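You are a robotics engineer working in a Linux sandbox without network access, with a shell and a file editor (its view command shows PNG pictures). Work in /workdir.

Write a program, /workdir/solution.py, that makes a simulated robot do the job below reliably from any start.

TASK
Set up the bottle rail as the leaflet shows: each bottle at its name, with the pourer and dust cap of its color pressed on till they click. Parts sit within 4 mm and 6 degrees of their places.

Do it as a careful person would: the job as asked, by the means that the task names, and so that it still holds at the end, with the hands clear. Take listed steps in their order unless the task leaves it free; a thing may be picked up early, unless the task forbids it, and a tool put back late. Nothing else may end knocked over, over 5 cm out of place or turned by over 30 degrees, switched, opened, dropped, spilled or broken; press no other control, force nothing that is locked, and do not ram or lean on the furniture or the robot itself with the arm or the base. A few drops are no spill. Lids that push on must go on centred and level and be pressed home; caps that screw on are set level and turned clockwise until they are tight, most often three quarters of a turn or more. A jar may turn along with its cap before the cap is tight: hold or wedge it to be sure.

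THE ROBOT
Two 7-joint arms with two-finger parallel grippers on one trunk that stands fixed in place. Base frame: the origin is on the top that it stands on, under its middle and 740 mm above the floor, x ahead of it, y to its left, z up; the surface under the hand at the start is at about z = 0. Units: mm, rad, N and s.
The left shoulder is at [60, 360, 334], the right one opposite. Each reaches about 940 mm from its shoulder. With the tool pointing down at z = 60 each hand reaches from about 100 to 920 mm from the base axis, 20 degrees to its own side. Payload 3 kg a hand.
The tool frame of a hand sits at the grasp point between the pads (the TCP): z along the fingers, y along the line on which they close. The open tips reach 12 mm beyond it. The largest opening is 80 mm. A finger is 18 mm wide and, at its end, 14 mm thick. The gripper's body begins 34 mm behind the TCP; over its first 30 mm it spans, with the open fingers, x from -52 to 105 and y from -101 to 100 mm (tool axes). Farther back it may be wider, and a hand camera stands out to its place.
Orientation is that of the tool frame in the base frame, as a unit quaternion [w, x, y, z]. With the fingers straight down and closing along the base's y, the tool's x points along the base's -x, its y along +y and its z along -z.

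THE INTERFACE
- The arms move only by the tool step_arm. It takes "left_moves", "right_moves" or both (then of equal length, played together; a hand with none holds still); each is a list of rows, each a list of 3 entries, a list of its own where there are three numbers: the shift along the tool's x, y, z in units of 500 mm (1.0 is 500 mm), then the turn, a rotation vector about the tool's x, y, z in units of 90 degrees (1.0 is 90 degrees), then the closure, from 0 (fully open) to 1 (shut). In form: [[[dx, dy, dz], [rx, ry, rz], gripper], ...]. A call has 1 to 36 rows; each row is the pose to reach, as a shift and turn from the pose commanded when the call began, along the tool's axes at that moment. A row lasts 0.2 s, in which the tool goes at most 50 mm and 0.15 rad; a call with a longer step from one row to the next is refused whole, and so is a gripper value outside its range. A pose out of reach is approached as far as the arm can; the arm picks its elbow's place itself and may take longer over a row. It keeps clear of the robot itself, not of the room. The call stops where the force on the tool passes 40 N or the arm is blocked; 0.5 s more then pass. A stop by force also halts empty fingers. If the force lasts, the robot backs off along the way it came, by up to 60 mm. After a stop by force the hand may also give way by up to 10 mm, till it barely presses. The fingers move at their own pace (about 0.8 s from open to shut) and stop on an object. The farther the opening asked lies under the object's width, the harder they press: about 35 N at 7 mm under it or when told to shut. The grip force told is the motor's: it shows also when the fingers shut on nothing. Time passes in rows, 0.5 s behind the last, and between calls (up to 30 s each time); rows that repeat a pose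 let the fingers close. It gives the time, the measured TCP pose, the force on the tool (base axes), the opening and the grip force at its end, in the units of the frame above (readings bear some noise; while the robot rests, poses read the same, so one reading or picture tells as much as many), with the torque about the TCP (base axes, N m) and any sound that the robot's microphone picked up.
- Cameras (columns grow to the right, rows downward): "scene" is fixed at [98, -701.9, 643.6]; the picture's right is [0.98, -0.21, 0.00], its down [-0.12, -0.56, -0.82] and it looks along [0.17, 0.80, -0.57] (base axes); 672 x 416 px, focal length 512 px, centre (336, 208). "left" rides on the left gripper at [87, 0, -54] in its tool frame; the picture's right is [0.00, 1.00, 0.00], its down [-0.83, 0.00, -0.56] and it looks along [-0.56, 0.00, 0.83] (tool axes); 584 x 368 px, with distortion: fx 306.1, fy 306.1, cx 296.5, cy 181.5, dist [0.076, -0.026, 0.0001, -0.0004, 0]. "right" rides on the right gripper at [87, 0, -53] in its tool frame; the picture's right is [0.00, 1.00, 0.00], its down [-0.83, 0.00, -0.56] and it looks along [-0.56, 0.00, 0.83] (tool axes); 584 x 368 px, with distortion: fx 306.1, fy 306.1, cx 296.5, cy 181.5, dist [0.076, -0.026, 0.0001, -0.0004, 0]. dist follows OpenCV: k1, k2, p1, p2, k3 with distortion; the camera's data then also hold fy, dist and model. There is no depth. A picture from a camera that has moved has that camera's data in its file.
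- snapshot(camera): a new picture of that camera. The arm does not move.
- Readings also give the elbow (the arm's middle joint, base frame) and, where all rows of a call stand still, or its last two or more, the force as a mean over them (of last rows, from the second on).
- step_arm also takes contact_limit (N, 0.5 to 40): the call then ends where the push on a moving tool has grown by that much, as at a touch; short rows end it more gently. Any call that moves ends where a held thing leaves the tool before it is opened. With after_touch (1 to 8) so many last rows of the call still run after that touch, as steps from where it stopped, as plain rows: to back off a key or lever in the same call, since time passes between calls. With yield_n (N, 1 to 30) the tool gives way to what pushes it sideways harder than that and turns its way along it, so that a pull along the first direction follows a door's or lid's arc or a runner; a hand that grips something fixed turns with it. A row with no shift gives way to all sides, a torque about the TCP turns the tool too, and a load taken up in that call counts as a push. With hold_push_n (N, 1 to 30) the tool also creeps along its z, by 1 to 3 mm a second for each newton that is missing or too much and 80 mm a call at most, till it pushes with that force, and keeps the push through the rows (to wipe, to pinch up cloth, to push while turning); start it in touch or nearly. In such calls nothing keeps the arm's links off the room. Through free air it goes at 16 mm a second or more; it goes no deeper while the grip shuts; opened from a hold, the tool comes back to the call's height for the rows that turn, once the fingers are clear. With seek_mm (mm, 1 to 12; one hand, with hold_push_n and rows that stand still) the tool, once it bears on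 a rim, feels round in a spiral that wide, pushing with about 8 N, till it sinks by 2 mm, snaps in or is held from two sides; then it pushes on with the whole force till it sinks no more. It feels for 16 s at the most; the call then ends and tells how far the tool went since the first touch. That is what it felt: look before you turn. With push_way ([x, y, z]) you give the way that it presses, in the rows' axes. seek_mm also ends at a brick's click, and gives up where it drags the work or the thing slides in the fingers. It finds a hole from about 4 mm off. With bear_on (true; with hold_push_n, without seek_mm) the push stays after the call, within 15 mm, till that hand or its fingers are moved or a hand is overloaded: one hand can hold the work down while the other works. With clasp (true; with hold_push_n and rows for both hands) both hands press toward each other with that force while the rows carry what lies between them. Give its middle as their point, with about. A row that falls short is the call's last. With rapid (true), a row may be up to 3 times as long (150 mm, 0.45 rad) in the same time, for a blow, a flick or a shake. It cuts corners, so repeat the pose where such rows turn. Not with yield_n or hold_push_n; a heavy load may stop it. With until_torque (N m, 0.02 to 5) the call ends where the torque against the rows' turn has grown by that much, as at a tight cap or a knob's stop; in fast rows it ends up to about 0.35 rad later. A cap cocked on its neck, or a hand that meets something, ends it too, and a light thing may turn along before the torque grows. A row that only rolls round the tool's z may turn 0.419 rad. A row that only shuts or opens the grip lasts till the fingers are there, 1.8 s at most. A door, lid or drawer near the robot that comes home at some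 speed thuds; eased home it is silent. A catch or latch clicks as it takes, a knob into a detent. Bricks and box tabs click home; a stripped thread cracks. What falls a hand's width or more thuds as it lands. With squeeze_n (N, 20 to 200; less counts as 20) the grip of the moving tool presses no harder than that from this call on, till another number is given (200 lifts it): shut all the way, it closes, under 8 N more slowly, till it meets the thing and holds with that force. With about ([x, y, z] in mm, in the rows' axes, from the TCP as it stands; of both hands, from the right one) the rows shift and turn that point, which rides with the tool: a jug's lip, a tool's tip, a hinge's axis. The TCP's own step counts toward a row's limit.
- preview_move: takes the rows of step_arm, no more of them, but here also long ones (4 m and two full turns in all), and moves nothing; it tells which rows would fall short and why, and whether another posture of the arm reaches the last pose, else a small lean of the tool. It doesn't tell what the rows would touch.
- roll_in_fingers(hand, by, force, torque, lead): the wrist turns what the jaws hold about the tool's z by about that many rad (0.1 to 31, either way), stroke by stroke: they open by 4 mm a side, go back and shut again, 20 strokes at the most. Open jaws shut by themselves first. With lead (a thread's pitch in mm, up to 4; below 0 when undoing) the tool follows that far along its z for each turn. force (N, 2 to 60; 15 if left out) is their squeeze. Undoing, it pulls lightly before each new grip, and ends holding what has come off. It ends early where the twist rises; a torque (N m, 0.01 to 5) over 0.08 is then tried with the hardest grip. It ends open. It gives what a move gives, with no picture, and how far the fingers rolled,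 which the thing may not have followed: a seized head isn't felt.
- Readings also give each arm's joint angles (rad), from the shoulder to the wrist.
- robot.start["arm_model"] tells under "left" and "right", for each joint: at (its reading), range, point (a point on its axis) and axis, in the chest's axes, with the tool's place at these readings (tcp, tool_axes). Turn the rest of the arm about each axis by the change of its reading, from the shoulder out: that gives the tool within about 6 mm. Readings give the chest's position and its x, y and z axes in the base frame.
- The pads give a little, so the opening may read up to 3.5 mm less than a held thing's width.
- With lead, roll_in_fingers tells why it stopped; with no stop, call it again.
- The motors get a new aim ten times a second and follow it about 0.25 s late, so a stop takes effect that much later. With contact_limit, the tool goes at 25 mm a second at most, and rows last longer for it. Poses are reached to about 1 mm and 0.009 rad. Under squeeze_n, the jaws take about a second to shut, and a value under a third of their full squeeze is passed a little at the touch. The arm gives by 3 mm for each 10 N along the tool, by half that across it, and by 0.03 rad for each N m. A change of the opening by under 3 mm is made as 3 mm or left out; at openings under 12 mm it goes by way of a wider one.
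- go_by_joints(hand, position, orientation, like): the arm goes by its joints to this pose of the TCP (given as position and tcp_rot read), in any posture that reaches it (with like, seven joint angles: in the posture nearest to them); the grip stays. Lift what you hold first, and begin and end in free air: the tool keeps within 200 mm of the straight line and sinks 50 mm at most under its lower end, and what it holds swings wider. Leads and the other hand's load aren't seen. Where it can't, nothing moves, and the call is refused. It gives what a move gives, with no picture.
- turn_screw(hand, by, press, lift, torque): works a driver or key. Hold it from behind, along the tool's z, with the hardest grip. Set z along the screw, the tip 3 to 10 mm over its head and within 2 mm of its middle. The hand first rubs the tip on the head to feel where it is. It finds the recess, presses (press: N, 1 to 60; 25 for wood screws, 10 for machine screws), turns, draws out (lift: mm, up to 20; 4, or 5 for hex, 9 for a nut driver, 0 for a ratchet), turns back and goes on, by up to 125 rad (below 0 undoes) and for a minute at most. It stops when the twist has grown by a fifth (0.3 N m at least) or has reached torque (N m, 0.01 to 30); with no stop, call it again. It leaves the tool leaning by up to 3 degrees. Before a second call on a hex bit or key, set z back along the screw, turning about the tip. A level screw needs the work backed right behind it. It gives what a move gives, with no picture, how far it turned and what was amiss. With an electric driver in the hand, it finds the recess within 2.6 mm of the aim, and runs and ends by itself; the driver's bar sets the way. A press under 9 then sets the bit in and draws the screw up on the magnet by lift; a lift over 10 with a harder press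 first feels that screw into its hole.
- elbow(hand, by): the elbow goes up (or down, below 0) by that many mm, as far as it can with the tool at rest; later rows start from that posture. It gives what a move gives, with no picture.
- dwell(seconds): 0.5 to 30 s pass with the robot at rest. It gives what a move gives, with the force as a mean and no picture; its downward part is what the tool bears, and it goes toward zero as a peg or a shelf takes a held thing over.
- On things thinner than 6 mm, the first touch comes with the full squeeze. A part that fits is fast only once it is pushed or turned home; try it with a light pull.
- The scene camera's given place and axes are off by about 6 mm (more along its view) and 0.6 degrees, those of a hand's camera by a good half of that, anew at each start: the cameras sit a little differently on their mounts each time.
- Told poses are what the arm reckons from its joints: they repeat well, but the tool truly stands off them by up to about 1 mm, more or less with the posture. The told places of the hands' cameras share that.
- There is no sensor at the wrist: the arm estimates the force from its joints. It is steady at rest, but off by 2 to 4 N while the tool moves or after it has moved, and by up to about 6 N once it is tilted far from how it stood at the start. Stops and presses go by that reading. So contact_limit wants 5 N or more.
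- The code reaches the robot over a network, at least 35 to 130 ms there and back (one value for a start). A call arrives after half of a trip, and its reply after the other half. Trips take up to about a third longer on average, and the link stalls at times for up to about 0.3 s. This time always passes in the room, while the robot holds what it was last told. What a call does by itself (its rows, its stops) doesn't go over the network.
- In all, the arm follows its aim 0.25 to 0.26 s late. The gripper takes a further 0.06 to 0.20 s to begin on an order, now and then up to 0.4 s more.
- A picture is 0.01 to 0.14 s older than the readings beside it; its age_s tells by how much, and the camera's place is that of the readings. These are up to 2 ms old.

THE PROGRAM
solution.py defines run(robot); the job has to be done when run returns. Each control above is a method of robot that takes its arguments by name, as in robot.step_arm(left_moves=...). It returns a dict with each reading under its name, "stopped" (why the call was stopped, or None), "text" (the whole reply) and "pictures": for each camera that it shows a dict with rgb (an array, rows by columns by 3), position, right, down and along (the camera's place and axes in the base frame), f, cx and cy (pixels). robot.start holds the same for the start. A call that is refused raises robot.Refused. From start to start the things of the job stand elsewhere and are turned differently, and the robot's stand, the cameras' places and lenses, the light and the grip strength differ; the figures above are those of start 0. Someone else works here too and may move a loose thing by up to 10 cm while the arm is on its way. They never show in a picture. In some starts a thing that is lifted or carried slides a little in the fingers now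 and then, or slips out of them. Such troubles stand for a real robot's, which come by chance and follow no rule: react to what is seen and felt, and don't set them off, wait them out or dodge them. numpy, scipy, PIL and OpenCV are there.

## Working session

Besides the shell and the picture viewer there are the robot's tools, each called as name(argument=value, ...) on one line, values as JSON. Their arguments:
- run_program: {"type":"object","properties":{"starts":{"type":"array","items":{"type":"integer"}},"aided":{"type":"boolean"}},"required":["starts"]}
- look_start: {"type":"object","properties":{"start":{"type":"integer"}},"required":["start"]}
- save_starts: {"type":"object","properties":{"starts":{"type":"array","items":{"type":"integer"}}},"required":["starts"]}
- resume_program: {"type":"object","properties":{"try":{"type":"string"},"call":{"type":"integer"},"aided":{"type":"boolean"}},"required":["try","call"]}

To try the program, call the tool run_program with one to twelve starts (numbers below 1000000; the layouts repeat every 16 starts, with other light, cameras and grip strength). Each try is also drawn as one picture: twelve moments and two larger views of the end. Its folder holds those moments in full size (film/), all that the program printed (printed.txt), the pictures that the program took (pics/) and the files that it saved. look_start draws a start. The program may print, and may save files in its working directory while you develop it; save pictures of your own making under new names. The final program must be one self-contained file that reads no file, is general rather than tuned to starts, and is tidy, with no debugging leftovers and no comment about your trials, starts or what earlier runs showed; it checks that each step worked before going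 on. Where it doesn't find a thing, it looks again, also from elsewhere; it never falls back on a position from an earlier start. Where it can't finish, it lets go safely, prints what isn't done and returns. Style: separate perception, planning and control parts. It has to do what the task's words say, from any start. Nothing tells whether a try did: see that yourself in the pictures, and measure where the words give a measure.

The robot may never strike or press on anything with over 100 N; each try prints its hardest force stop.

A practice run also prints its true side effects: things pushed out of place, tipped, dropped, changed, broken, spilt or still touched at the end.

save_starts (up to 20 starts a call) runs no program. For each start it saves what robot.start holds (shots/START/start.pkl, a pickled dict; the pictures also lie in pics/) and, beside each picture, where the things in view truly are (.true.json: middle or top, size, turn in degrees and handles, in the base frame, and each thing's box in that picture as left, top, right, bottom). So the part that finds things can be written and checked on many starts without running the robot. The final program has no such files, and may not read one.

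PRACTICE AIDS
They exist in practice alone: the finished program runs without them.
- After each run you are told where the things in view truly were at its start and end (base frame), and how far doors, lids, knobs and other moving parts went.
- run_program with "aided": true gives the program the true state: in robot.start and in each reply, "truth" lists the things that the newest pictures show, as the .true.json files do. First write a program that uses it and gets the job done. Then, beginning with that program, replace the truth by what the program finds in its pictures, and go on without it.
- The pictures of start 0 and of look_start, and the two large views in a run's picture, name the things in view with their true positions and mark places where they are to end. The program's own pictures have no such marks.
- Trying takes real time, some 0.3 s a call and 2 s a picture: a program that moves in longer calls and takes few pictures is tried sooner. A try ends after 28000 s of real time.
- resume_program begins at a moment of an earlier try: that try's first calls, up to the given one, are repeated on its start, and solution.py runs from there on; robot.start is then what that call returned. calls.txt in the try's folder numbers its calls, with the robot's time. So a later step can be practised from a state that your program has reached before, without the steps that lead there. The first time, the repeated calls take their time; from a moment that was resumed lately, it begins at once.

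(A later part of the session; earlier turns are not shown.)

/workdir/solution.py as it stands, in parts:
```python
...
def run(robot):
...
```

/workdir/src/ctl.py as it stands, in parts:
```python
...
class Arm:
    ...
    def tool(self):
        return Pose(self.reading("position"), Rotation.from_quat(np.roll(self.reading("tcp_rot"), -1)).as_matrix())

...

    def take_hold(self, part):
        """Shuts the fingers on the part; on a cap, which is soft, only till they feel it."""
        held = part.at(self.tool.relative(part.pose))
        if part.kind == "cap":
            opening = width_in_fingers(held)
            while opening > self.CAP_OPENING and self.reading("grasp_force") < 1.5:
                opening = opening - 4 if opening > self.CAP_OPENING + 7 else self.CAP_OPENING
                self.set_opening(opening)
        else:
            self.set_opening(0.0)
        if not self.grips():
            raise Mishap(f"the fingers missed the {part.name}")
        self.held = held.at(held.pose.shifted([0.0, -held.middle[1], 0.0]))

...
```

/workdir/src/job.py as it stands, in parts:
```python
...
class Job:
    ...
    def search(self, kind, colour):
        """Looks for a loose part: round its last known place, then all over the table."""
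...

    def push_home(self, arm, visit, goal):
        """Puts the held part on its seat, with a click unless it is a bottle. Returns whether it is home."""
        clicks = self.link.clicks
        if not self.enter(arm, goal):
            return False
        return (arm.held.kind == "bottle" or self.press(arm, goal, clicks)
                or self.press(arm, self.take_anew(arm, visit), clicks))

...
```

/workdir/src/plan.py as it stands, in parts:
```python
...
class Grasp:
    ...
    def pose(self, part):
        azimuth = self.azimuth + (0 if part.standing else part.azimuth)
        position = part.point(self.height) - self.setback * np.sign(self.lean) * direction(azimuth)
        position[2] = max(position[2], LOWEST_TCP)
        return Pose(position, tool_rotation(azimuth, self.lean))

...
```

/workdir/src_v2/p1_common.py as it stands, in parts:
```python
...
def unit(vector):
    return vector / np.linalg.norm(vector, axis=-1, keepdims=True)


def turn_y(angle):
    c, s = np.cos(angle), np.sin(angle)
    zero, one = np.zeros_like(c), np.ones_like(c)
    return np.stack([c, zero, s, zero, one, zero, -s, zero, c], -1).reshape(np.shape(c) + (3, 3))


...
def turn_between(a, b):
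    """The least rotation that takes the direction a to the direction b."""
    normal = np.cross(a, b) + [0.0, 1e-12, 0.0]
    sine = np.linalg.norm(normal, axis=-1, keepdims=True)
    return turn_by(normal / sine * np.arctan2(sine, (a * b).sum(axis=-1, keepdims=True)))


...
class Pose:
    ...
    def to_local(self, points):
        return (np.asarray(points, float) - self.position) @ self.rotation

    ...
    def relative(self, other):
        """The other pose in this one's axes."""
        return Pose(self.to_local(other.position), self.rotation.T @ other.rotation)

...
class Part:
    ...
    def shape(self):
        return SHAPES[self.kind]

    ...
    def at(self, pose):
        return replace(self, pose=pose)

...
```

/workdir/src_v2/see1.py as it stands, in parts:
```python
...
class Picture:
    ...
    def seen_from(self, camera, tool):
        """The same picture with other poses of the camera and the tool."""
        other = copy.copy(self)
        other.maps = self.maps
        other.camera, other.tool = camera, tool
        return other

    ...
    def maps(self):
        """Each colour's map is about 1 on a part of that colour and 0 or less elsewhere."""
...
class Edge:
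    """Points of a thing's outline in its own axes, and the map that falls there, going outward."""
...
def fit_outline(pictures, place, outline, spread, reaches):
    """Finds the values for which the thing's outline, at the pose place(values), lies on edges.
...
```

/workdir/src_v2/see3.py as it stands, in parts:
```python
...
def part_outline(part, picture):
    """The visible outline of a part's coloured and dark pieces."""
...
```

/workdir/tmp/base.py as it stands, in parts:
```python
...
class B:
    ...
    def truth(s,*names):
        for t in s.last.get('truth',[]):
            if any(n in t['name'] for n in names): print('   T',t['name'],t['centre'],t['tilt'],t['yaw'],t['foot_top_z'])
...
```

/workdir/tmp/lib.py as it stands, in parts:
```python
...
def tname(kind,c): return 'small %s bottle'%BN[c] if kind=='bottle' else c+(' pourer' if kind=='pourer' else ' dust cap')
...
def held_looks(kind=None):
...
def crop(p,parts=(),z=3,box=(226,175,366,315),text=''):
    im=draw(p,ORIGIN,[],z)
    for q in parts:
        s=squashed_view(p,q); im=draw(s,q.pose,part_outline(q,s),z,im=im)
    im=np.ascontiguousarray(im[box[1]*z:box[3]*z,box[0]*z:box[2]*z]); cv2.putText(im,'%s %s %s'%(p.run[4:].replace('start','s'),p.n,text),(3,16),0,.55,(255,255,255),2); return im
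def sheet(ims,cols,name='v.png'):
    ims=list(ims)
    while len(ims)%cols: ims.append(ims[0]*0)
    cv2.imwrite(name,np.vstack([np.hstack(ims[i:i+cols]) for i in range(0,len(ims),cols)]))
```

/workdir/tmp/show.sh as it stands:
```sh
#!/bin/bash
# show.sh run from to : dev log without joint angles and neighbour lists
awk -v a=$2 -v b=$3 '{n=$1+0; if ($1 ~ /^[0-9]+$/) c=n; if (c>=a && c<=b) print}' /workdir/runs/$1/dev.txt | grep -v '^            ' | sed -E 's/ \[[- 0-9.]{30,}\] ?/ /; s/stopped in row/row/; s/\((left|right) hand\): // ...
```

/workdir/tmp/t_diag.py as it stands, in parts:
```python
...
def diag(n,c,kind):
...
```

View /workdir/tmp/v.png

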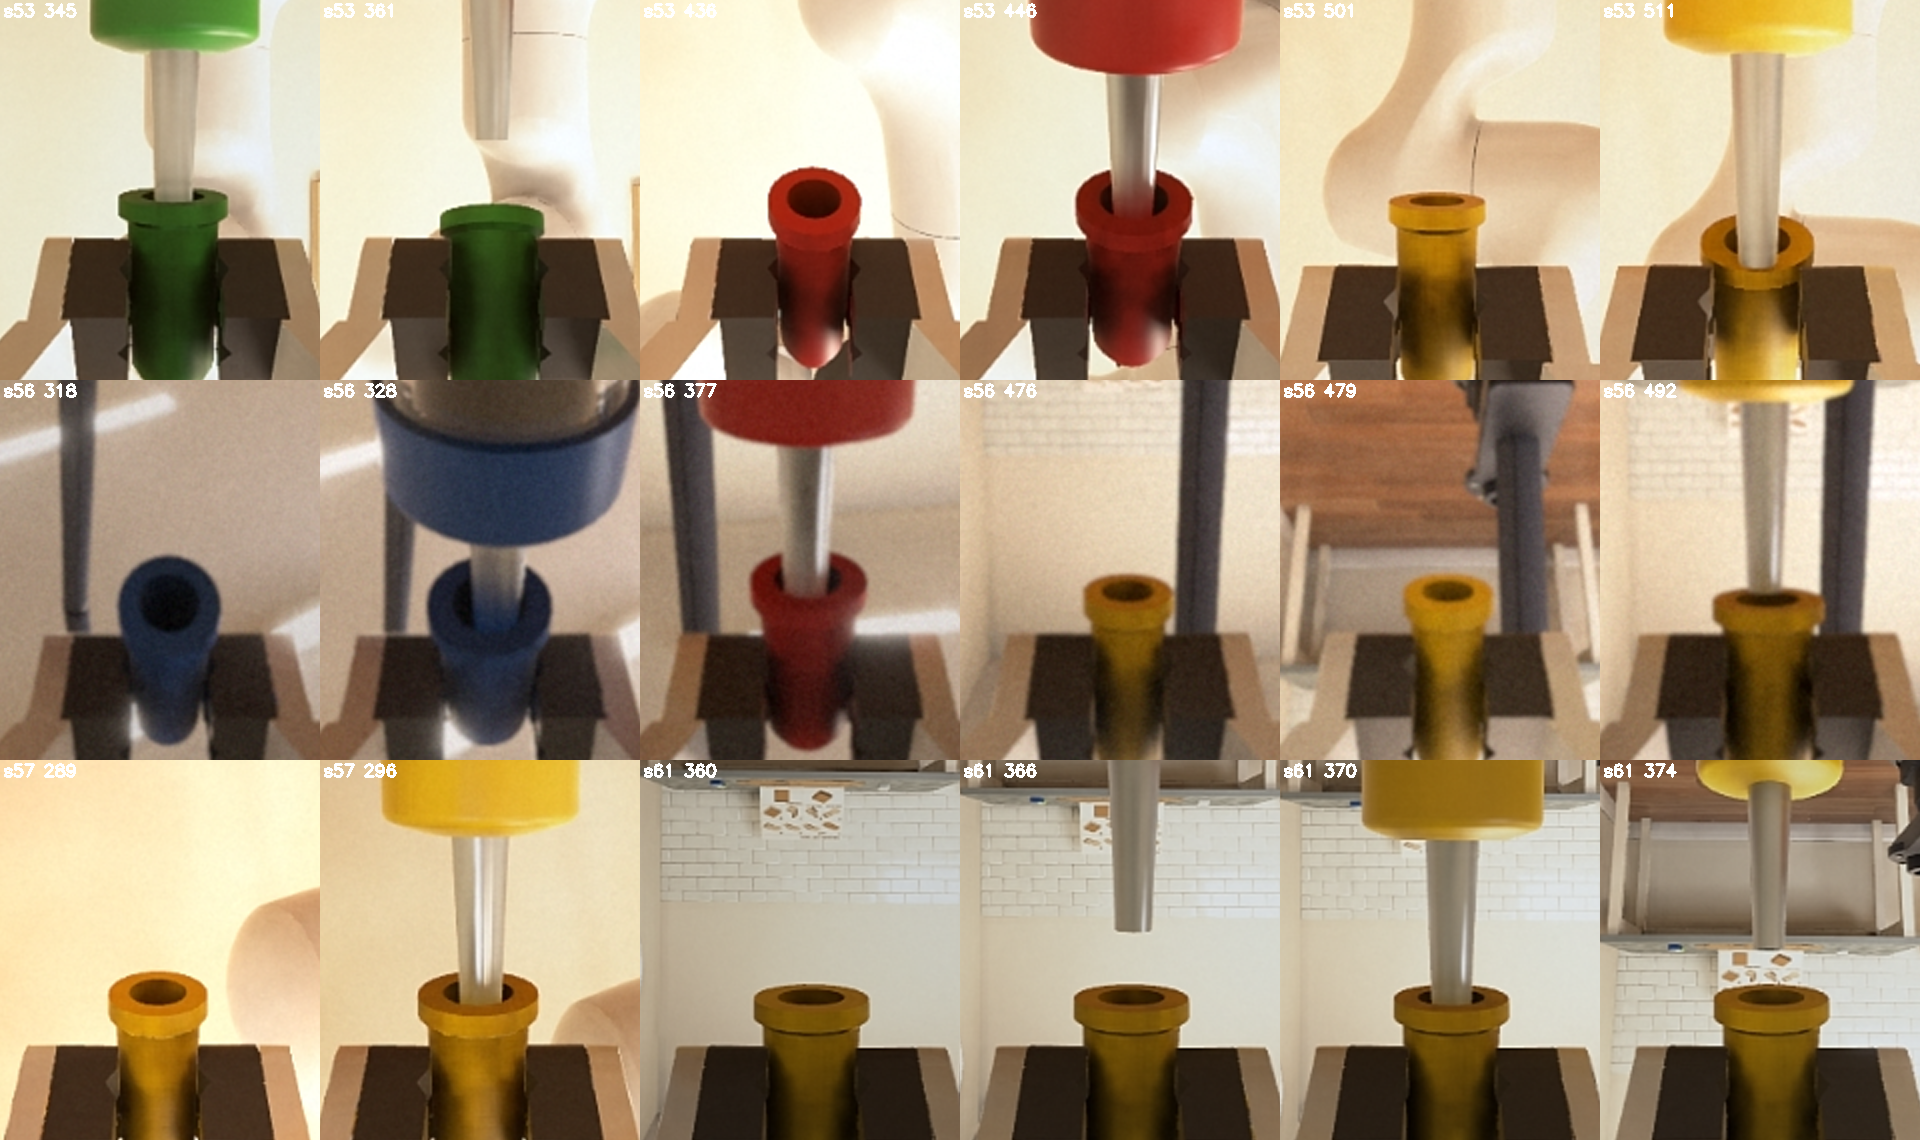

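```bash
cd /workdir && grep -H "measure_held" runs/01[359]*/dev.txt | grep -v " cap " | python3 -c "
import sys,re,numpy as np
for l in sys.stdin:
    m=re.search(r'(\S+) shift \[(.*?)\] turn (\S+) err\(depth,lat,z\) \[(.*?)\] tilt (\d+)/(\d+)',l)
    if not m: continue
    s=np.array(m[2].split(),float); e=np.array(m[4].split(),float)
    if np.linalg.norm(s)>3 or float(m[3])>3 or np.linalg.norm(e)>3.3 or abs(int(m[5])-int(m[6]))>3 or float(m[1])<.5: print(l.strip()[5:])
"; grep -c . /dev/null; grep -B1 -A1 "take_hold" runs/01[59]*/dev.txt | grep -c take_hold; grep -h "push_home\|take_hold\|snap" runs/019*/dev.txt | awk '{print $3}' | tr '\n' ' ' | sed 's/take_hold/T/g; s/push_home/P/g; s/st/c/g; s/ //g'
```

```text
015_start0/dev.txt: 69  105 measure_held yellow bottle 0.76 shift [ 2.6 -0.1 -5.7] turn 0.2 err(depth,lat,z) [-2.   0.   5.4] tilt 0/0
015_start0/dev.txt: 72  108 measure_held yellow bottle 0.75 shift [-0.1 -0.2  0.1] turn 0.1 err(depth,lat,z) [-2.  -0.2  5.6] tilt 0/0
015_start0/dev.txt: 75  111 measure_held yellow bottle 0.77 shift [-0.2 -0.1  0. ] turn 0.1 err(depth,lat,z) [-2.  -0.2  5.8] tilt 0/0
015_start5/dev.txt:218  310 measure_held yellow pourer 0.84 shift [ 0.6 -0.5 -1.1] turn 5.2 err(depth,lat,z) [ 1.1 -0.2  0.8] tilt 5/3
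019_start53/dev.txt:225  407 measure_held yellow pourer 0.82 shift [ 0.2  0.2 -0.4] turn 4.9 err(depth,lat,z) [2.  0.3 0.2] tilt 5/2
019_start61/dev.txt:219  397 measure_held blue pourer 0.84 shift [ 2.9 -0.   1.1] turn 5.6 err(depth,lat,z) [ 2.1 -0.2  1. ] tilt 6/3
019_start66/dev.txt:158  251 measure_held yellow bottle 0.88 shift [ 0.2  0.3 -3.2] turn 0.8 err(depth,lat,z) [-0.4  0.2  2.4] tilt 1/0
0
118
TPTPTPTTPTPTPPTPTPcTPcTPcTTPcTTPPPcTPcTPcTTPTPPTPTPTPTPcTPcTPcTTPcTPcTTPcTTPcTTPPPcTPTPTPTPTPcTPcTPcTPcTPcTPcTPcTTPcTPTPTPTPTPcTPcTPcTPcTTPcTTPPTTPcTTPcTTPcTPTPPPPPPTPTPTPTPcTPcTPcTPcTPcTPcTPcTTPc
```

```bash
cd /workdir && tmp/show.sh 019_start53 338 380 190; echo; tmp/show.sh 019_start53 494 520 190
```

```text
338  596 measure_held green cap 0.79 shift [-0.4  0.   0.4] turn 0.6 err(depth,lat,z) [ 1.5 -0.   1.2] tilt 0/1
338  596 measure_seated green pourer 0.75 shift [-1.6  0.3  0.6] err(depth,lat,z) [ 1.6  0.3 -0.2] tilt 0/0
339  597   st r 3  [422.4, 108.5, 239.9] F [-0.3, -1.8, 0.6] w 12.2 2.3 
341  598 measure_held green cap 0.65 shift [-0.1 -0.   0.2] turn 0.3 err(depth,lat,z) [1.8 0.2 1.4] tilt 0/1
341  598 measure_seated green pourer 0.68 shift [-1.1 -0.2  0.8] err(depth,lat,z) [ 0.9  0.3 -0. ] tilt 0/0
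341  598 push_home goal [422.7 107.9 202.8] slant 54
342  600   st r 1  [422.3, 107.7, 240.8] F [0.0, -1.6, -0.2] w 12.2 2.7 
343  601   st r 4 8.0 [422.8, 108.0, 222.6] F [0.8, -1.6, 0.7] w 14.1 7.1 
345  602 measure_held green cap 0.63 shift [-7.4  0.2  5.4] turn 10.3 err(depth,lat,z) [6.8 0.3 3.7] tilt 10/1
346  604   st r 1  [422.6, 108.2, 236.3] F [1.3, -1.0, -1.6] w 14.8 7.3 
347  605   st r 3  [427.5, 104.8, 240.7] F [-0.1, -0.9, -1.0] w 14.8 7.4 
349  606 measure_held green cap 0.80 shift [ 6.5 -0.2 -4.6] turn 9.2 err(depth,lat,z) [2.8 0.6 0.5] tilt 9/12
349  606 measure_seated green pourer 0.70 shift [ 0.6 -0.2 -0. ] err(depth,lat,z) [ 0.3  0.1 -0.1] tilt 0/0
350  607   st r 3  [423.5, 107.5, 240.7] F [0.9, -1.6, 0.6] w 14.8 7.7 
352  608 measure_held green cap 0.57 shift [ 0.3  0.  -0.1] turn 0.0 err(depth,lat,z) [2.1 0.2 0.9] tilt 0/2
352  608 measure_seated green pourer 0.68 shift [ 0.7 -0.6  0.2] err(depth,lat,z) [0.  0.4 0.2] tilt 0/0
352  608 push_home goal [425.7 105.7 203.1] slant 53
353  610   st r 1  [425.9, 106.4, 240.8] F [0.1, -0.2, -0.4] w 14.8 7.5 
354  611   st r 4 8.0 [425.3, 105.8, 230.5] F [0.8, -3.1, 1.1] w 14.8 7.8  STOP row 4 limit
356  612 measure_held green cap 0.57 shift [0. 0. 0.] turn 0.0 err(depth,lat,z) [2.5 0.  0.6] tilt 0/1
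357  614   st r 6 8.0 [425.1, 106.0, 230.2] F [1.4, -1.4, -1.0] w 14.4 7.6  STOP row 3 limit
358  615   st r 1  [425.2, 105.8, 240.3] F [0.8, -1.4, -2.2] w 14.4 7.4 
359  616   st r 2  [424.3, 107.2, 240.2] F [1.4, -1.7, -1.4] w 14.4 7.8 
361  617 measure_held green cap 0.82 shift [-5.6 -0.2  0.9] turn 18.5 err(depth,lat,z) [2.5 0.3 0.4] tilt 19/23
361  617 measure_seated green pourer 0.73 shift [ 0.3 -0.1  0.2] err(depth,lat,z) [-0.3  0.2  0.3] tilt 0/0
362  618   st r 2  [423.8, 106.4, 294.8] F [0.5, -0.8, -2.8] w 14.4 7.4 
363  621   gj r [424. 109. 298.] dq 0.35 dt 2.4 off 0.02 
365  622 measure_held green cap 0.86 shift [ 0. -0. -0.] turn 0.2 err(depth,lat,z) [ 1.8 -0.6 -0.8] tilt 0/4
366  623   st r 2  [423.8, 108.6, 275.6] F [0.1, -1.4, -0.6] w 14.4 7.7 
368  624 measure_held green cap 0.85 shift [-0.1 -0.   0.1] turn 0.2 err(depth,lat,z) [ 2.8 -0.2 -0. ] tilt 0/4
368  624 measure_seated green pourer 0.70 shift [-0.1  0.3 -0.2] err(depth,lat,z) [-0.   0.1  0.1] tilt 0/0
369  625   st r 3  [424.0, 109.0, 240.4] F [0.9, -0.7, 0.5] w 14.4 6.7 
371  626 measure_held green cap 0.85 shift [-0.1  0.   0. ] turn 0.2 err(depth,lat,z) [2.  0.2 0.2] tilt 0/4
371  626 measure_seated green pourer 0.69 shift [0.1 0.1 0.1] err(depth,lat,z) [-0.3  0.1  0.4] tilt 0/0
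371  626 push_home goal [423.9 108.8 202.9] slant 34
372  627   st r 1  [423.9, 108.8, 240.8] F [1.1, -0.4, 0.1] w 14.4 6.8 
373  629   st r 4 8.0 [423.6, 108.8, 222.9] F [0.6, 0.0, 1.0] w 14.4 7.5 
375  630 measure_held green cap 0.84 shift [ 0.  0. -0.] turn 0.3 err(depth,lat,z) [2.2 0.4 0.3] tilt 0/3
376  632   st r 4 8.0 [423.4, 109.0, 204.8] F [0.6, 0.3, 0.0] w 14.4 7.0 
377  634   st r 9 18.0 [425.1, 109.4, 199.0] F [-1.5, -1.3, 11.5] w 14.1 5.6  HEARD snap
378  635   st r 1  [425.1, 109.0, 199.0] F [-0.3, -0.1, 0.1] w 14.1 6.1 
379  636   st r 1  [425.1, 109.0, 198.9] F [-0.4, -0.1, -0.7] w 35.9 0.0 
380  637   st r 2  [425.0, 109.3, 228.9] F [0.6, -1.1, -2.7] w 35.9 0.0 

494  841   st l 1  [334.5, 299.4, 38.8] F [0.0, -1.9, 1.0] w 36.3 0.1 
495  842   st l 6 8.0 [325.5, 283.1, 15.8] F [0.2, -2.2, 1.2] w 36.3 0.1 
495  842 take_hold 0.91 err(depth,lat,z) [ 0.2 -0.2  0.6] tilt 92/93 yaw 61/143
496  843   st l 1  [325.6, 283.2, 15.9] F [-0.3, -1.6, 2.0] w 12.2 1.8 
497  846   st l 10  [353.1, 334.7, 240.2] F [-0.6, -2.3, -0.3] w 12.2 2.1 
498  851   gj l [257.  49. 328.] dq 2.93 dt 5.4 off 0.01 
499  853   gj l [285.  43. 298.] dq 0.89 dt 2.0 off 0.10 
501  854 measure_held yellow cap 0.91 shift [0. 0. 0.] turn 0.0 err(depth,lat,z) [-6.8 -0.   2.1] tilt 0/0
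502  856   st l 2  [285.0, 42.9, 276.2] F [-0.8, 4.3, 0.8] w 11.8 1.9 
504  857 measure_held yellow cap 0.91 shift [0. 0. 0.] turn 0.0 err(depth,lat,z) [-6.6  0.1  2.3] tilt 0/0
504  857 measure_seated yellow pourer 0.54 shift [-0.3  0.5  0.2] err(depth,lat,z) [0.9 0.3 0.4] tilt 0/0
505  859   st l 3  [285.0, 43.4, 241.0] F [-1.2, 4.1, 0.8] w 11.8 1.5 
507  860 measure_held yellow cap 0.91 shift [0. 0. 0.] turn 0.0 err(depth,lat,z) [-6.1 -0.3  1.9] tilt 0/0
507  860 measure_seated yellow pourer 0.62 shift [ 0.1 -0.  -0.2] err(depth,lat,z) [0.2 0.2 0. ] tilt 0/0
507  860 push_home goal [285.4  42.7 203. ] slant 54
508  861   st l 1  [285.0, 43.5, 240.9] F [-1.2, 4.1, 0.8] w 11.8 2.3 
509  863   st l 4 8.0 [285.5, 43.3, 223.5] F [-2.1, 5.8, 6.7] w 13.7 5.3 
511  864 measure_held yellow cap 0.91 shift [0. 0. 0.] turn 0.0 err(depth,lat,z) [-8.3  0.4 -3.4] tilt 0/17
512  865   st l 4 8.0 [285.4, 43.4, 212.4] F [-0.6, 4.3, 1.2] w 11.1 0.2  STOP row 3 the held thing left the tool; the commanded pose is now the measured one HEARD thud
512  865 MISHAP the yellow cap slipped out of the fingers
513  866   st l 1  [285.5, 42.9, 242.7] F [-0.8, 4.5, 0.4] w 11.1 0.0 
514  867   st l 1  [285.1, 42.9, 272.8] F [-0.9, 3.5, 0.4] w 11.1 0.2 
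515  870   gj l [278.  30. 353.] dq 1.91 dt 3.4 off 0.03 
516  872   st l 1  [278.7, 30.0, 353.2] F [0.0, 2.1, -1.0] w 79.5 0.1 
518  873   (truth moved) yellow dust cap [278.0, 57.0, 224.0] -> [236.0, 48.0, 66.0] 0
518  873 find_parts 
519  878   gj l [522. 610. 389.] dq 2.50 dt 5.0 off 0.08 
520  882   gj r [316. -68. 320.] dq 1.91 dt 3.9 off 0.00 
```

```bash
cd /workdir/tmp && cat > h1.py <<'E'
from lib import *
L=held_looks('cap')
def true_held(p):
    t=p.truth[tname(p.held.kind,p.held.colour)]; c=p.tool.to_local(t['centre']); up=p.tool.rotation[2]
    best=None
    # axis in the tool's xz plane with the true tilt, nearest to the prior
    a=np.linspace(-np.pi,np.pi,3601); ax=np.c_[np.sin(a),0*a,np.cos(a)]
    cost=(np.degrees(np.arccos(np.clip(ax@up,-1,1)))-t['tilt'])**2+1e-3*np.degrees(np.arccos(np.clip(ax@p.held.axis,-1,1)))**2
    axis=ax[cost.argmin()]
    R=turn_between(p.held.axis,axis)@p.held.pose.rotation
    return p.held.at(Pose(c-axis*p.held.shape.length/2,R))
if __name__=='__main__':
  for p in L:
    t=true_held(p); eye=p.tool.relative(p.camera).position
    print(p.run,p.n,p.by[-1][:6],p.held.colour[0],'op %.1f'%p.opening,'true mouth',t.pose.position.round(1),'slant %.0f'%np.degrees(np.arctan2(-t.axis[0],-t.axis[2])),'view %.0f'%np.degrees(np.arcsin(unit(t.pose.to_local(eye))[2])),'prior-true',(p.held.pose.position-t.pose.position).round(1))
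E
python3 h1.py | awk 'NR%4==1'
```

```text
014_start3 303 bring_ r op 12.1 true mouth [17.6 -0.2 10.4] slant 81 view -38 prior-true [-0.9  0.2  1.3]
014_start3 318 line_u r op 14.0 true mouth [10.   0.2 -4.5] slant 147 view -66 prior-true [-8.8 -0.9 10. ]
014_start3 342 line_u r op 13.7 true mouth [ 7.9 -0.2 -2.3] slant 149 view -64 prior-true [-4.9 -0.5  8.5]
015_start0 311 line_u b op 11.0 true mouth [14.3 -0.2 16.1] slant 64 view -20 prior-true [-2.2  0.2  0.9]
015_start0 345 line_u g op 12.3 true mouth [14.   0.2 15.7] slant 62 view -19 prior-true [-1.6 -0.1  0.6]
015_start0 410 line_u r op 11.0 true mouth [16.7 -0.  12.2] slant 78 view -35 prior-true [-0.   0.1 -0.6]
015_start0 448 line_u y op 11.9 true mouth [19.1 -0.3 10. ] slant 79 view -36 prior-true [-2.6  0.5  1.3]
015_start3 291 line_u r op 12.5 true mouth [18.3 -0.6  9.2] slant 84 view -41 prior-true [-2.   0.4  2.1]
015_start3 327 line_u b op 12.5 true mouth [14.6 -0.3 16.1] slant 62 view -18 prior-true [-2.   0.2  0.3]
015_start3 361 line_u g op 10.9 true mouth [13.7  0.  15.3] slant 64 view -21 prior-true [-1.  -0.2  0.5]
015_start3 396 line_u y op 10.5 true mouth [17.  -0.5 11.5] slant 78 view -35 prior-true [-0.2  0.4 -0.6]
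015_start5 300 line_u g op 10.9 true mouth [10.   0.1 18.9] slant 49 view -4 prior-true [-1.3  0.   0.5]
015_start5 339 line_u r op 10.1 true mouth [18.3  0.3 10. ] slant 81 view -36 prior-true [-1.  -0.3  0.1]
015_start5 372 line_u b op 10.4 true mouth [17.9  0.1 11.1] slant 78 view -32 prior-true [-1.6  0.   0.6]
019_start53 341 line_u g op 12.2 true mouth [12.3 -0.1 17. ] slant 55 view -9 prior-true [-2.3  0.3  0.6]
019_start53 356 enter g op 14.8 true mouth [11.2  0.2 17.2] slant 52 view -6 prior-true [-1.8  0.   1.4]
019_start53 371 line_u g op 14.4 true mouth [ 4.5 -0.2 19.1] slant 30 view 14 prior-true [-0.8  0.2  0.4]
019_start53 407 line_u b op 11.5 true mouth [12.5 -0.4 15.9] slant 64 view -18 prior-true [-0.2  0.5 -0.1]
019_start53 442 line_u r op 11.8 true mouth [17.   0.6 10.8] slant 79 view -33 prior-true [-0.9 -0.3  0.5]
019_start53 507 line_u y op 11.8 true mouth [ 9.   0.2 23. ] slant 55 view -9 prior-true [ 2.  -0.2 -6.1]
019_start56 324 line_u b op 12.2 true mouth [20.2  0.6  6.5] slant 94 view -50 prior-true [-3.  -0.4  1.6]
019_start56 373 line_u r op 11.9 true mouth [18.   0.1 13.4] slant 77 view -32 prior-true [-0.5 -0.1 -0.4]
019_start56 426 line_u g op 10.8 true mouth [12.1  0.1 17.6] slant 55 view -12 prior-true [-0.6 -0.1 -0.6]
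019_start56 482 bring_ y op 11.1 true mouth [10.8  0.  18.9] slant 49 view -4 prior-true [-0.9 -0.1 -0.3]
019_start56 497 line_u y op 13.8 true mouth [10.5 -0.3 15.9] slant 57 view -13 prior-true [-1.9  0.5  2.8]
019_start57 286 bring_ y op 12.2 true mouth [14.6  0.4 15.6] slant 64 view -21 prior-true [-0.9 -0.3 -0.7]
019_start57 321 bring_ r op 12.2 true mouth [14.   1.3 15.3] slant 62 view -20 prior-true [-0.6 -1.4  0.2]
019_start57 354 bring_ g op 11.9 true mouth [11.1  0.5 16.1] slant 56 view -15 prior-true [-0.4 -0.6  0.3]
019_start57 412 bring_ b op 13.9 true mouth [11.9  1.1 16.7] slant 56 view -14 prior-true [-1.3 -1.1 -0.4]
019_start61 306 bring_ g op 11.2 true mouth [13.2 -0.2 15.4] slant 63 view -18 prior-true [-0.3  0.2 -0.3]
019_start61 360 bring_ y op 13.8 true mouth [11.1 -0.5 17.7] slant 56 view -14 prior-true [ 0.1  0.5 -1. ]
019_start61 374 line_u y op 13.8 true mouth [11.5 -0.  18. ] slant 55 view -13 prior-true [-12.5   0.1   7.7]
019_start61 388 enter y op 13.8 true mouth [ 5.3 -0.  23.2] slant 26 view 16 prior-true [-7.5 -0.   3. ]
019_start61 449 enter r op 13.8 true mouth [10.7  0.6 17. ] slant 56 view -11 prior-true [-1.  -0.5  0.8]
019_start61 505 enter b op 13.8 true mouth [11.1  0.1 16.9] slant 57 view -15 prior-true [-0.6  0.1  0.5]
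019_start61 560 enter y op 13.8 true mouth [13.3  0.2 15.5] slant 65 view -23 prior-true [ 0.1 -0.1 -0.1]
019_start66 351 enter y op 13.8 true mouth [15.1 -0.1 18. ] slant 62 view -15 prior-true [-1.4 -0.1 -1.5]
019_start66 388 enter g op 13.8 true mouth [18.1  0.1 12.2] slant 79 view -36 prior-true [-0.7  0.3  0. ]
019_start66 422 enter r op 13.8 true mouth [18.2  0.3 10.7] slant 79 view -37 prior-true [ 0.1 -0.2 -0.2]
019_start66 483 enter b op 13.8 true mouth [17.5 -0.5 10.9] slant 79 view -38 prior-true [-1.4  0.6  1.4]
```

```bash
cd /workdir/tmp && cat > h2.py <<'E'
from h1 import *
def rim_edges(part,pic,hmax=8):
    E=part_outline(part,pic); out=[]
    for e in E:
        k=e.points[:,2]<hmax
        if k.any(): out.append(Edge(e.points[k],e.tangents[k],e.inside[k] if e.inside.ndim>1 else e.inside,e.shown_by))
    return out
rows=[]
for p in L:
    if p.by[-1]=='enter' or p.run.startswith('014'): continue
    t=true_held(p); cam=p.tool.relative(p.camera); pic=p.seen_from(cam,ORIGIN)
    w=unit(t.pose.position-cam.position); v=np.cross(w,[0,1,0]); s0=min(p.opening/CAP_WIDTH,1)
    def place(x):
        R=np.diag([1,s0+x[3],1])@turn_y(x[2])@t.pose.rotation
        return Pose(t.pose.position+x[0]*v+[0,x[1],0],R)
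    X={}
    def pl(x): X['x']=x.copy(); return place(x)
    f=fit_outline([pic],pl,lambda pose,q:rim_edges(t.at(Pose(pose.position,t.pose.rotation if 0 else Rotation.from_matrix(np.diag([1,1/(s0+X['x'][3]),1])@pose.rotation).as_matrix())),q),[2,1,.05,.1],(8,5,3,2,2))
    x=X['x']; rows.append((p.opening,s0+x[3],f.support,p.held.colour,p.run,p.n,x))
for r in sorted(rows,key=lambda r:r[0]): print('%.1f s %.3f model %.3f sup %.2f'%(r[0],r[1],r[0]/14.8,r[2]),r[3],r[4],r[5],r[6].round(2))
E
python3 h2.py | awk 'NR%2==1'
```

```text
10.1 s 0.699 model 0.682 sup 0.91 red 015_start5 333 [1.85 0.26 0.06 0.02]
10.1 s 0.683 model 0.682 sup 0.95 red 015_start5 339 [ 0.64 -0.28 -0.01  0.  ]
10.2 s 0.716 model 0.689 sup 0.97 red 019_start66 415 [-0.24  0.48 -0.01  0.03]
10.4 s 0.705 model 0.703 sup 0.90 blue 015_start5 366 [ 0.74 -0.26 -0.03  0.  ]
10.4 s 0.696 model 0.703 sup 0.89 blue 015_start5 372 [ 0.69  0.04 -0.02 -0.01]
10.5 s 0.735 model 0.709 sup 0.93 yellow 015_start3 393 [ 0.19  0.17 -0.02  0.03]
10.6 s 0.735 model 0.716 sup 0.84 green 019_start66 378 [ 0.2  -0.37 -0.01  0.02]
10.6 s 0.745 model 0.716 sup 0.83 green 019_start66 384 [-0.02  0.18 -0.04  0.03]
10.8 s 0.748 model 0.730 sup 0.68 green 019_start56 423 [ 1.11 -0.12 -0.06  0.02]
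10.9 s 0.713 model 0.736 sup 0.96 green 015_start3 355 [ 0.63 -0.09 -0.02 -0.02]
10.9 s 0.710 model 0.736 sup 0.94 green 015_start3 361 [ 0.33 -0.13 -0.03 -0.03]
10.9 s 0.715 model 0.736 sup 0.82 green 015_start5 297 [ 0.57  0.15  0.04 -0.02]
10.9 s 0.758 model 0.736 sup 0.92 red 019_start61 439 [ 0.2  -0.12 -0.03  0.02]
10.9 s 0.754 model 0.736 sup 0.93 red 019_start61 445 [ 0.4   0.1  -0.03  0.02]
10.9 s 0.752 model 0.736 sup 0.80 blue 019_start61 498 [0.34 0.34 0.   0.02]
11.0 s 0.698 model 0.743 sup 0.90 blue 015_start0 305 [ 0.65 -0.62 -0.03 -0.05]
11.0 s 0.692 model 0.743 sup 0.86 blue 015_start0 311 [ 0.95  0.29 -0.04 -0.05]
11.0 s 0.762 model 0.743 sup 0.95 red 015_start0 407 [ 0.74  0.07 -0.01  0.02]
11.1 s 0.740 model 0.750 sup 0.80 yellow 019_start56 476 [ 0.88 -0.18 -0.03 -0.01]
11.1 s 0.764 model 0.750 sup 0.61 yellow 019_start56 482 [0.26 0.14 0.01 0.01]
11.1 s 0.746 model 0.750 sup 0.55 yellow 019_start56 488 [ 0.97 -0.31 -0.   -0.  ]
11.2 s 0.784 model 0.757 sup 0.85 green 019_start61 309 [ 0.8  -0.08 -0.01  0.03]
11.2 s 0.760 model 0.757 sup 0.84 blue 019_start66 473 [ 0.57 -0.26 -0.04  0.  ]
11.2 s 0.748 model 0.757 sup 0.82 blue 019_start66 479 [ 0.3   0.57 -0.04 -0.01]
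11.4 s 0.804 model 0.770 sup 0.94 yellow 019_start61 553 [-0.25  0.01 -0.04  0.03]
11.5 s 0.778 model 0.777 sup 0.56 blue 019_start53 401 [ 0.41 -0.09 -0.02  0.  ]
11.5 s 0.786 model 0.777 sup 0.93 blue 019_start53 407 [ 0.41  0.39 -0.02  0.01]
11.8 s 0.787 model 0.797 sup 0.97 red 019_start53 439 [ 0.36  0.1  -0.   -0.01]
11.8 s 0.817 model 0.797 sup 0.33 yellow 019_start53 501 [ 2.3   0.04 -0.01  0.02]
11.8 s 0.791 model 0.797 sup 0.46 yellow 019_start53 507 [ 3.09 -0.09 -0.02 -0.01]
11.8 s 0.804 model 0.797 sup 0.28 yellow 019_start66 344 [ 0.5  -0.06 -0.    0.01]
11.9 s 0.777 model 0.804 sup 0.90 yellow 015_start0 445 [ 0.78  0.39 -0.04 -0.03]
11.9 s 0.827 model 0.804 sup 0.82 red 019_start56 367 [ 1.   -0.11 -0.03  0.02]
11.9 s 0.817 model 0.804 sup 0.85 red 019_start56 373 [ 0.6  -0.01 -0.03  0.01]
11.9 s 0.783 model 0.804 sup 0.94 green 019_start57 357 [ 0.13 -0.57 -0.03 -0.02]
12.2 s 0.800 model 0.824 sup 0.85 green 019_start53 335 [ 0.26 -0.22 -0.03 -0.02]
12.2 s 0.790 model 0.824 sup 0.67 green 019_start53 341 [ 1.11  0.23 -0.02 -0.03]
12.2 s 0.781 model 0.824 sup 0.76 blue 019_start56 321 [ 0.47  0.   -0.03 -0.04]
12.2 s 0.799 model 0.824 sup 0.93 yellow 019_start57 286 [ 0.48 -0.44 -0.02 -0.03]
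12.2 s 0.796 model 0.824 sup 0.49 yellow 019_start57 292 [-0.03 -0.66 -0.   -0.03]
12.2 s 0.808 model 0.824 sup 0.93 red 019_start57 324 [ 0.44 -0.97  0.02 -0.02]
12.2 s 0.768 model 0.824 sup 0.42 yellow 019_start66 347 [ 1.92 -0.31 -0.03 -0.06]
12.3 s 0.810 model 0.831 sup 0.89 green 015_start0 342 [ 0.6  -0.58  0.02 -0.02]
12.5 s 0.813 model 0.845 sup 0.88 red 015_start3 285 [ 0.43  0.13  0.01 -0.03]
12.5 s 0.809 model 0.845 sup 0.84 red 015_start3 291 [-0.2   0.46 -0.01 -0.04]
12.5 s 0.834 model 0.845 sup 0.91 blue 015_start3 324 [ 0.98  0.07 -0.03 -0.01]
13.8 s 0.948 model 0.932 sup 0.62 yellow 019_start56 497 [ 1.34  0.42 -0.01  0.02]
13.8 s 0.984 model 0.932 sup 0.91 yellow 019_start61 360 [ 0.09  0.54 -0.02  0.05]
13.8 s 0.981 model 0.932 sup 0.47 yellow 019_start61 366 [ 1.58  0.41 -0.01  0.05]
13.8 s 0.983 model 0.932 sup 0.86 yellow 019_start61 378 [ 0.57  0.47 -0.03  0.05]
13.8 s 0.991 model 0.932 sup 0.77 yellow 019_start61 384 [ 0.61 -0.11 -0.04  0.06]
13.9 s 0.966 model 0.939 sup 0.90 blue 019_start57 415 [ 0.95 -0.78 -0.02  0.03]
14.4 s 0.979 model 0.973 sup 0.97 green 019_start53 361 [0.36 0.24 0.   0.01]
14.4 s 0.983 model 0.973 sup 0.98 green 019_start53 368 [ 0.73 -0.14  0.01  0.01]
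14.8 s 1.034 model 1.000 sup 0.72 green 019_start53 349 [1.13 0.6  0.02 0.03]
```

```bash
cd /workdir/tmp && cat > v3.py <<'E'
from lib import *
L=held_looks('cap')
want=[('019_start53',501),('019_start66',344),('019_start57',292),('019_start56',488),('019_start61',366),('019_start53',401),('019_start56',423),('019_start53',341),('019_start56',321)]
sel=[p for w in want for p in L if (p.run,p.n)==w]
box=(240,190,352,320); z=2; rows=[[],[],[]]
for p in sel:
    rows[0].append(crop(p,[],z,box))
    m=p.maps[p.held.colour]; g=np.clip((m+.5)*100,0,255).astype(np.uint8)
    g=cv2.applyColorMap(g,cv2.COLORMAP_JET); rows[1].append(cv2.resize(g[box[1]:box[3],box[0]:box[2]],None,fx=z,fy=z,interpolation=cv2.INTER_NEAREST))
    r=cv2.GaussianBlur(p.rgb,(0,0),.6); s=(r.max(2)-r.min(2))/(r.max(2)+20); g=cv2.applyColorMap(np.clip(s*300,0,255).astype(np.uint8),cv2.COLORMAP_JET); rows[2].append(cv2.resize(g[box[1]:box[3],box[0]:box[2]],None,fx=z,fy=z,interpolation=cv2.INTER_NEAREST))
    print(p.run,p.n,p.rgb[200,250].round(),[p.rgb[y,296].round() for y in (250,262,280)])
sheet(sum(rows,[]),len(sel))
E
python3 v3.py
```

```text
019_start53 501 [245. 230. 190.] [array([186., 123.,   3.], dtype=float32), array([182., 122.,   6.], dtype=float32), array([125.,  77.,   2.], dtype=float32)]
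019_start66 344 [255. 244. 192.] [array([205., 136.,  12.], dtype=float32), array([171., 108.,   7.], dtype=float32), array([191., 130.,  22.], dtype=float32)]
019_start57 292 [253. 231. 184.] [array([88., 41.,  0.], dtype=float32), array([111.,  58.,   0.], dtype=float32), array([165., 107.,   4.], dtype=float32)]
019_start56 488 [219. 198. 167.] [array([80., 44.,  0.], dtype=float32), array([120.,  82.,   2.], dtype=float32), array([103.,  71.,   7.], dtype=float32)]
019_start61 366 [202. 197. 180.] [array([216., 210., 191.], dtype=float32), array([86., 52., 13.], dtype=float32), array([113.,  80.,   6.], dtype=float32)]
019_start53 401 [243. 229. 193.] [array([48., 61., 91.], dtype=float32), array([40., 55., 87.], dtype=float32), array([26., 32., 52.], dtype=float32)]
019_start56 423 [252. 241. 210.] [array([23., 36.,  6.], dtype=float32), array([50., 92., 29.], dtype=float32), array([39., 75., 22.], dtype=float32)]
019_start53 341 [249. 244. 217.] [array([52., 84., 27.], dtype=float32), array([40., 70., 20.], dtype=float32), array([29., 44., 12.], dtype=float32)]
019_start56 321 [67. 61. 57.] [array([ 6.,  6., 11.], dtype=float32), array([7., 6., 8.], dtype=float32), array([29., 36., 55.], dtype=float32)]
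```

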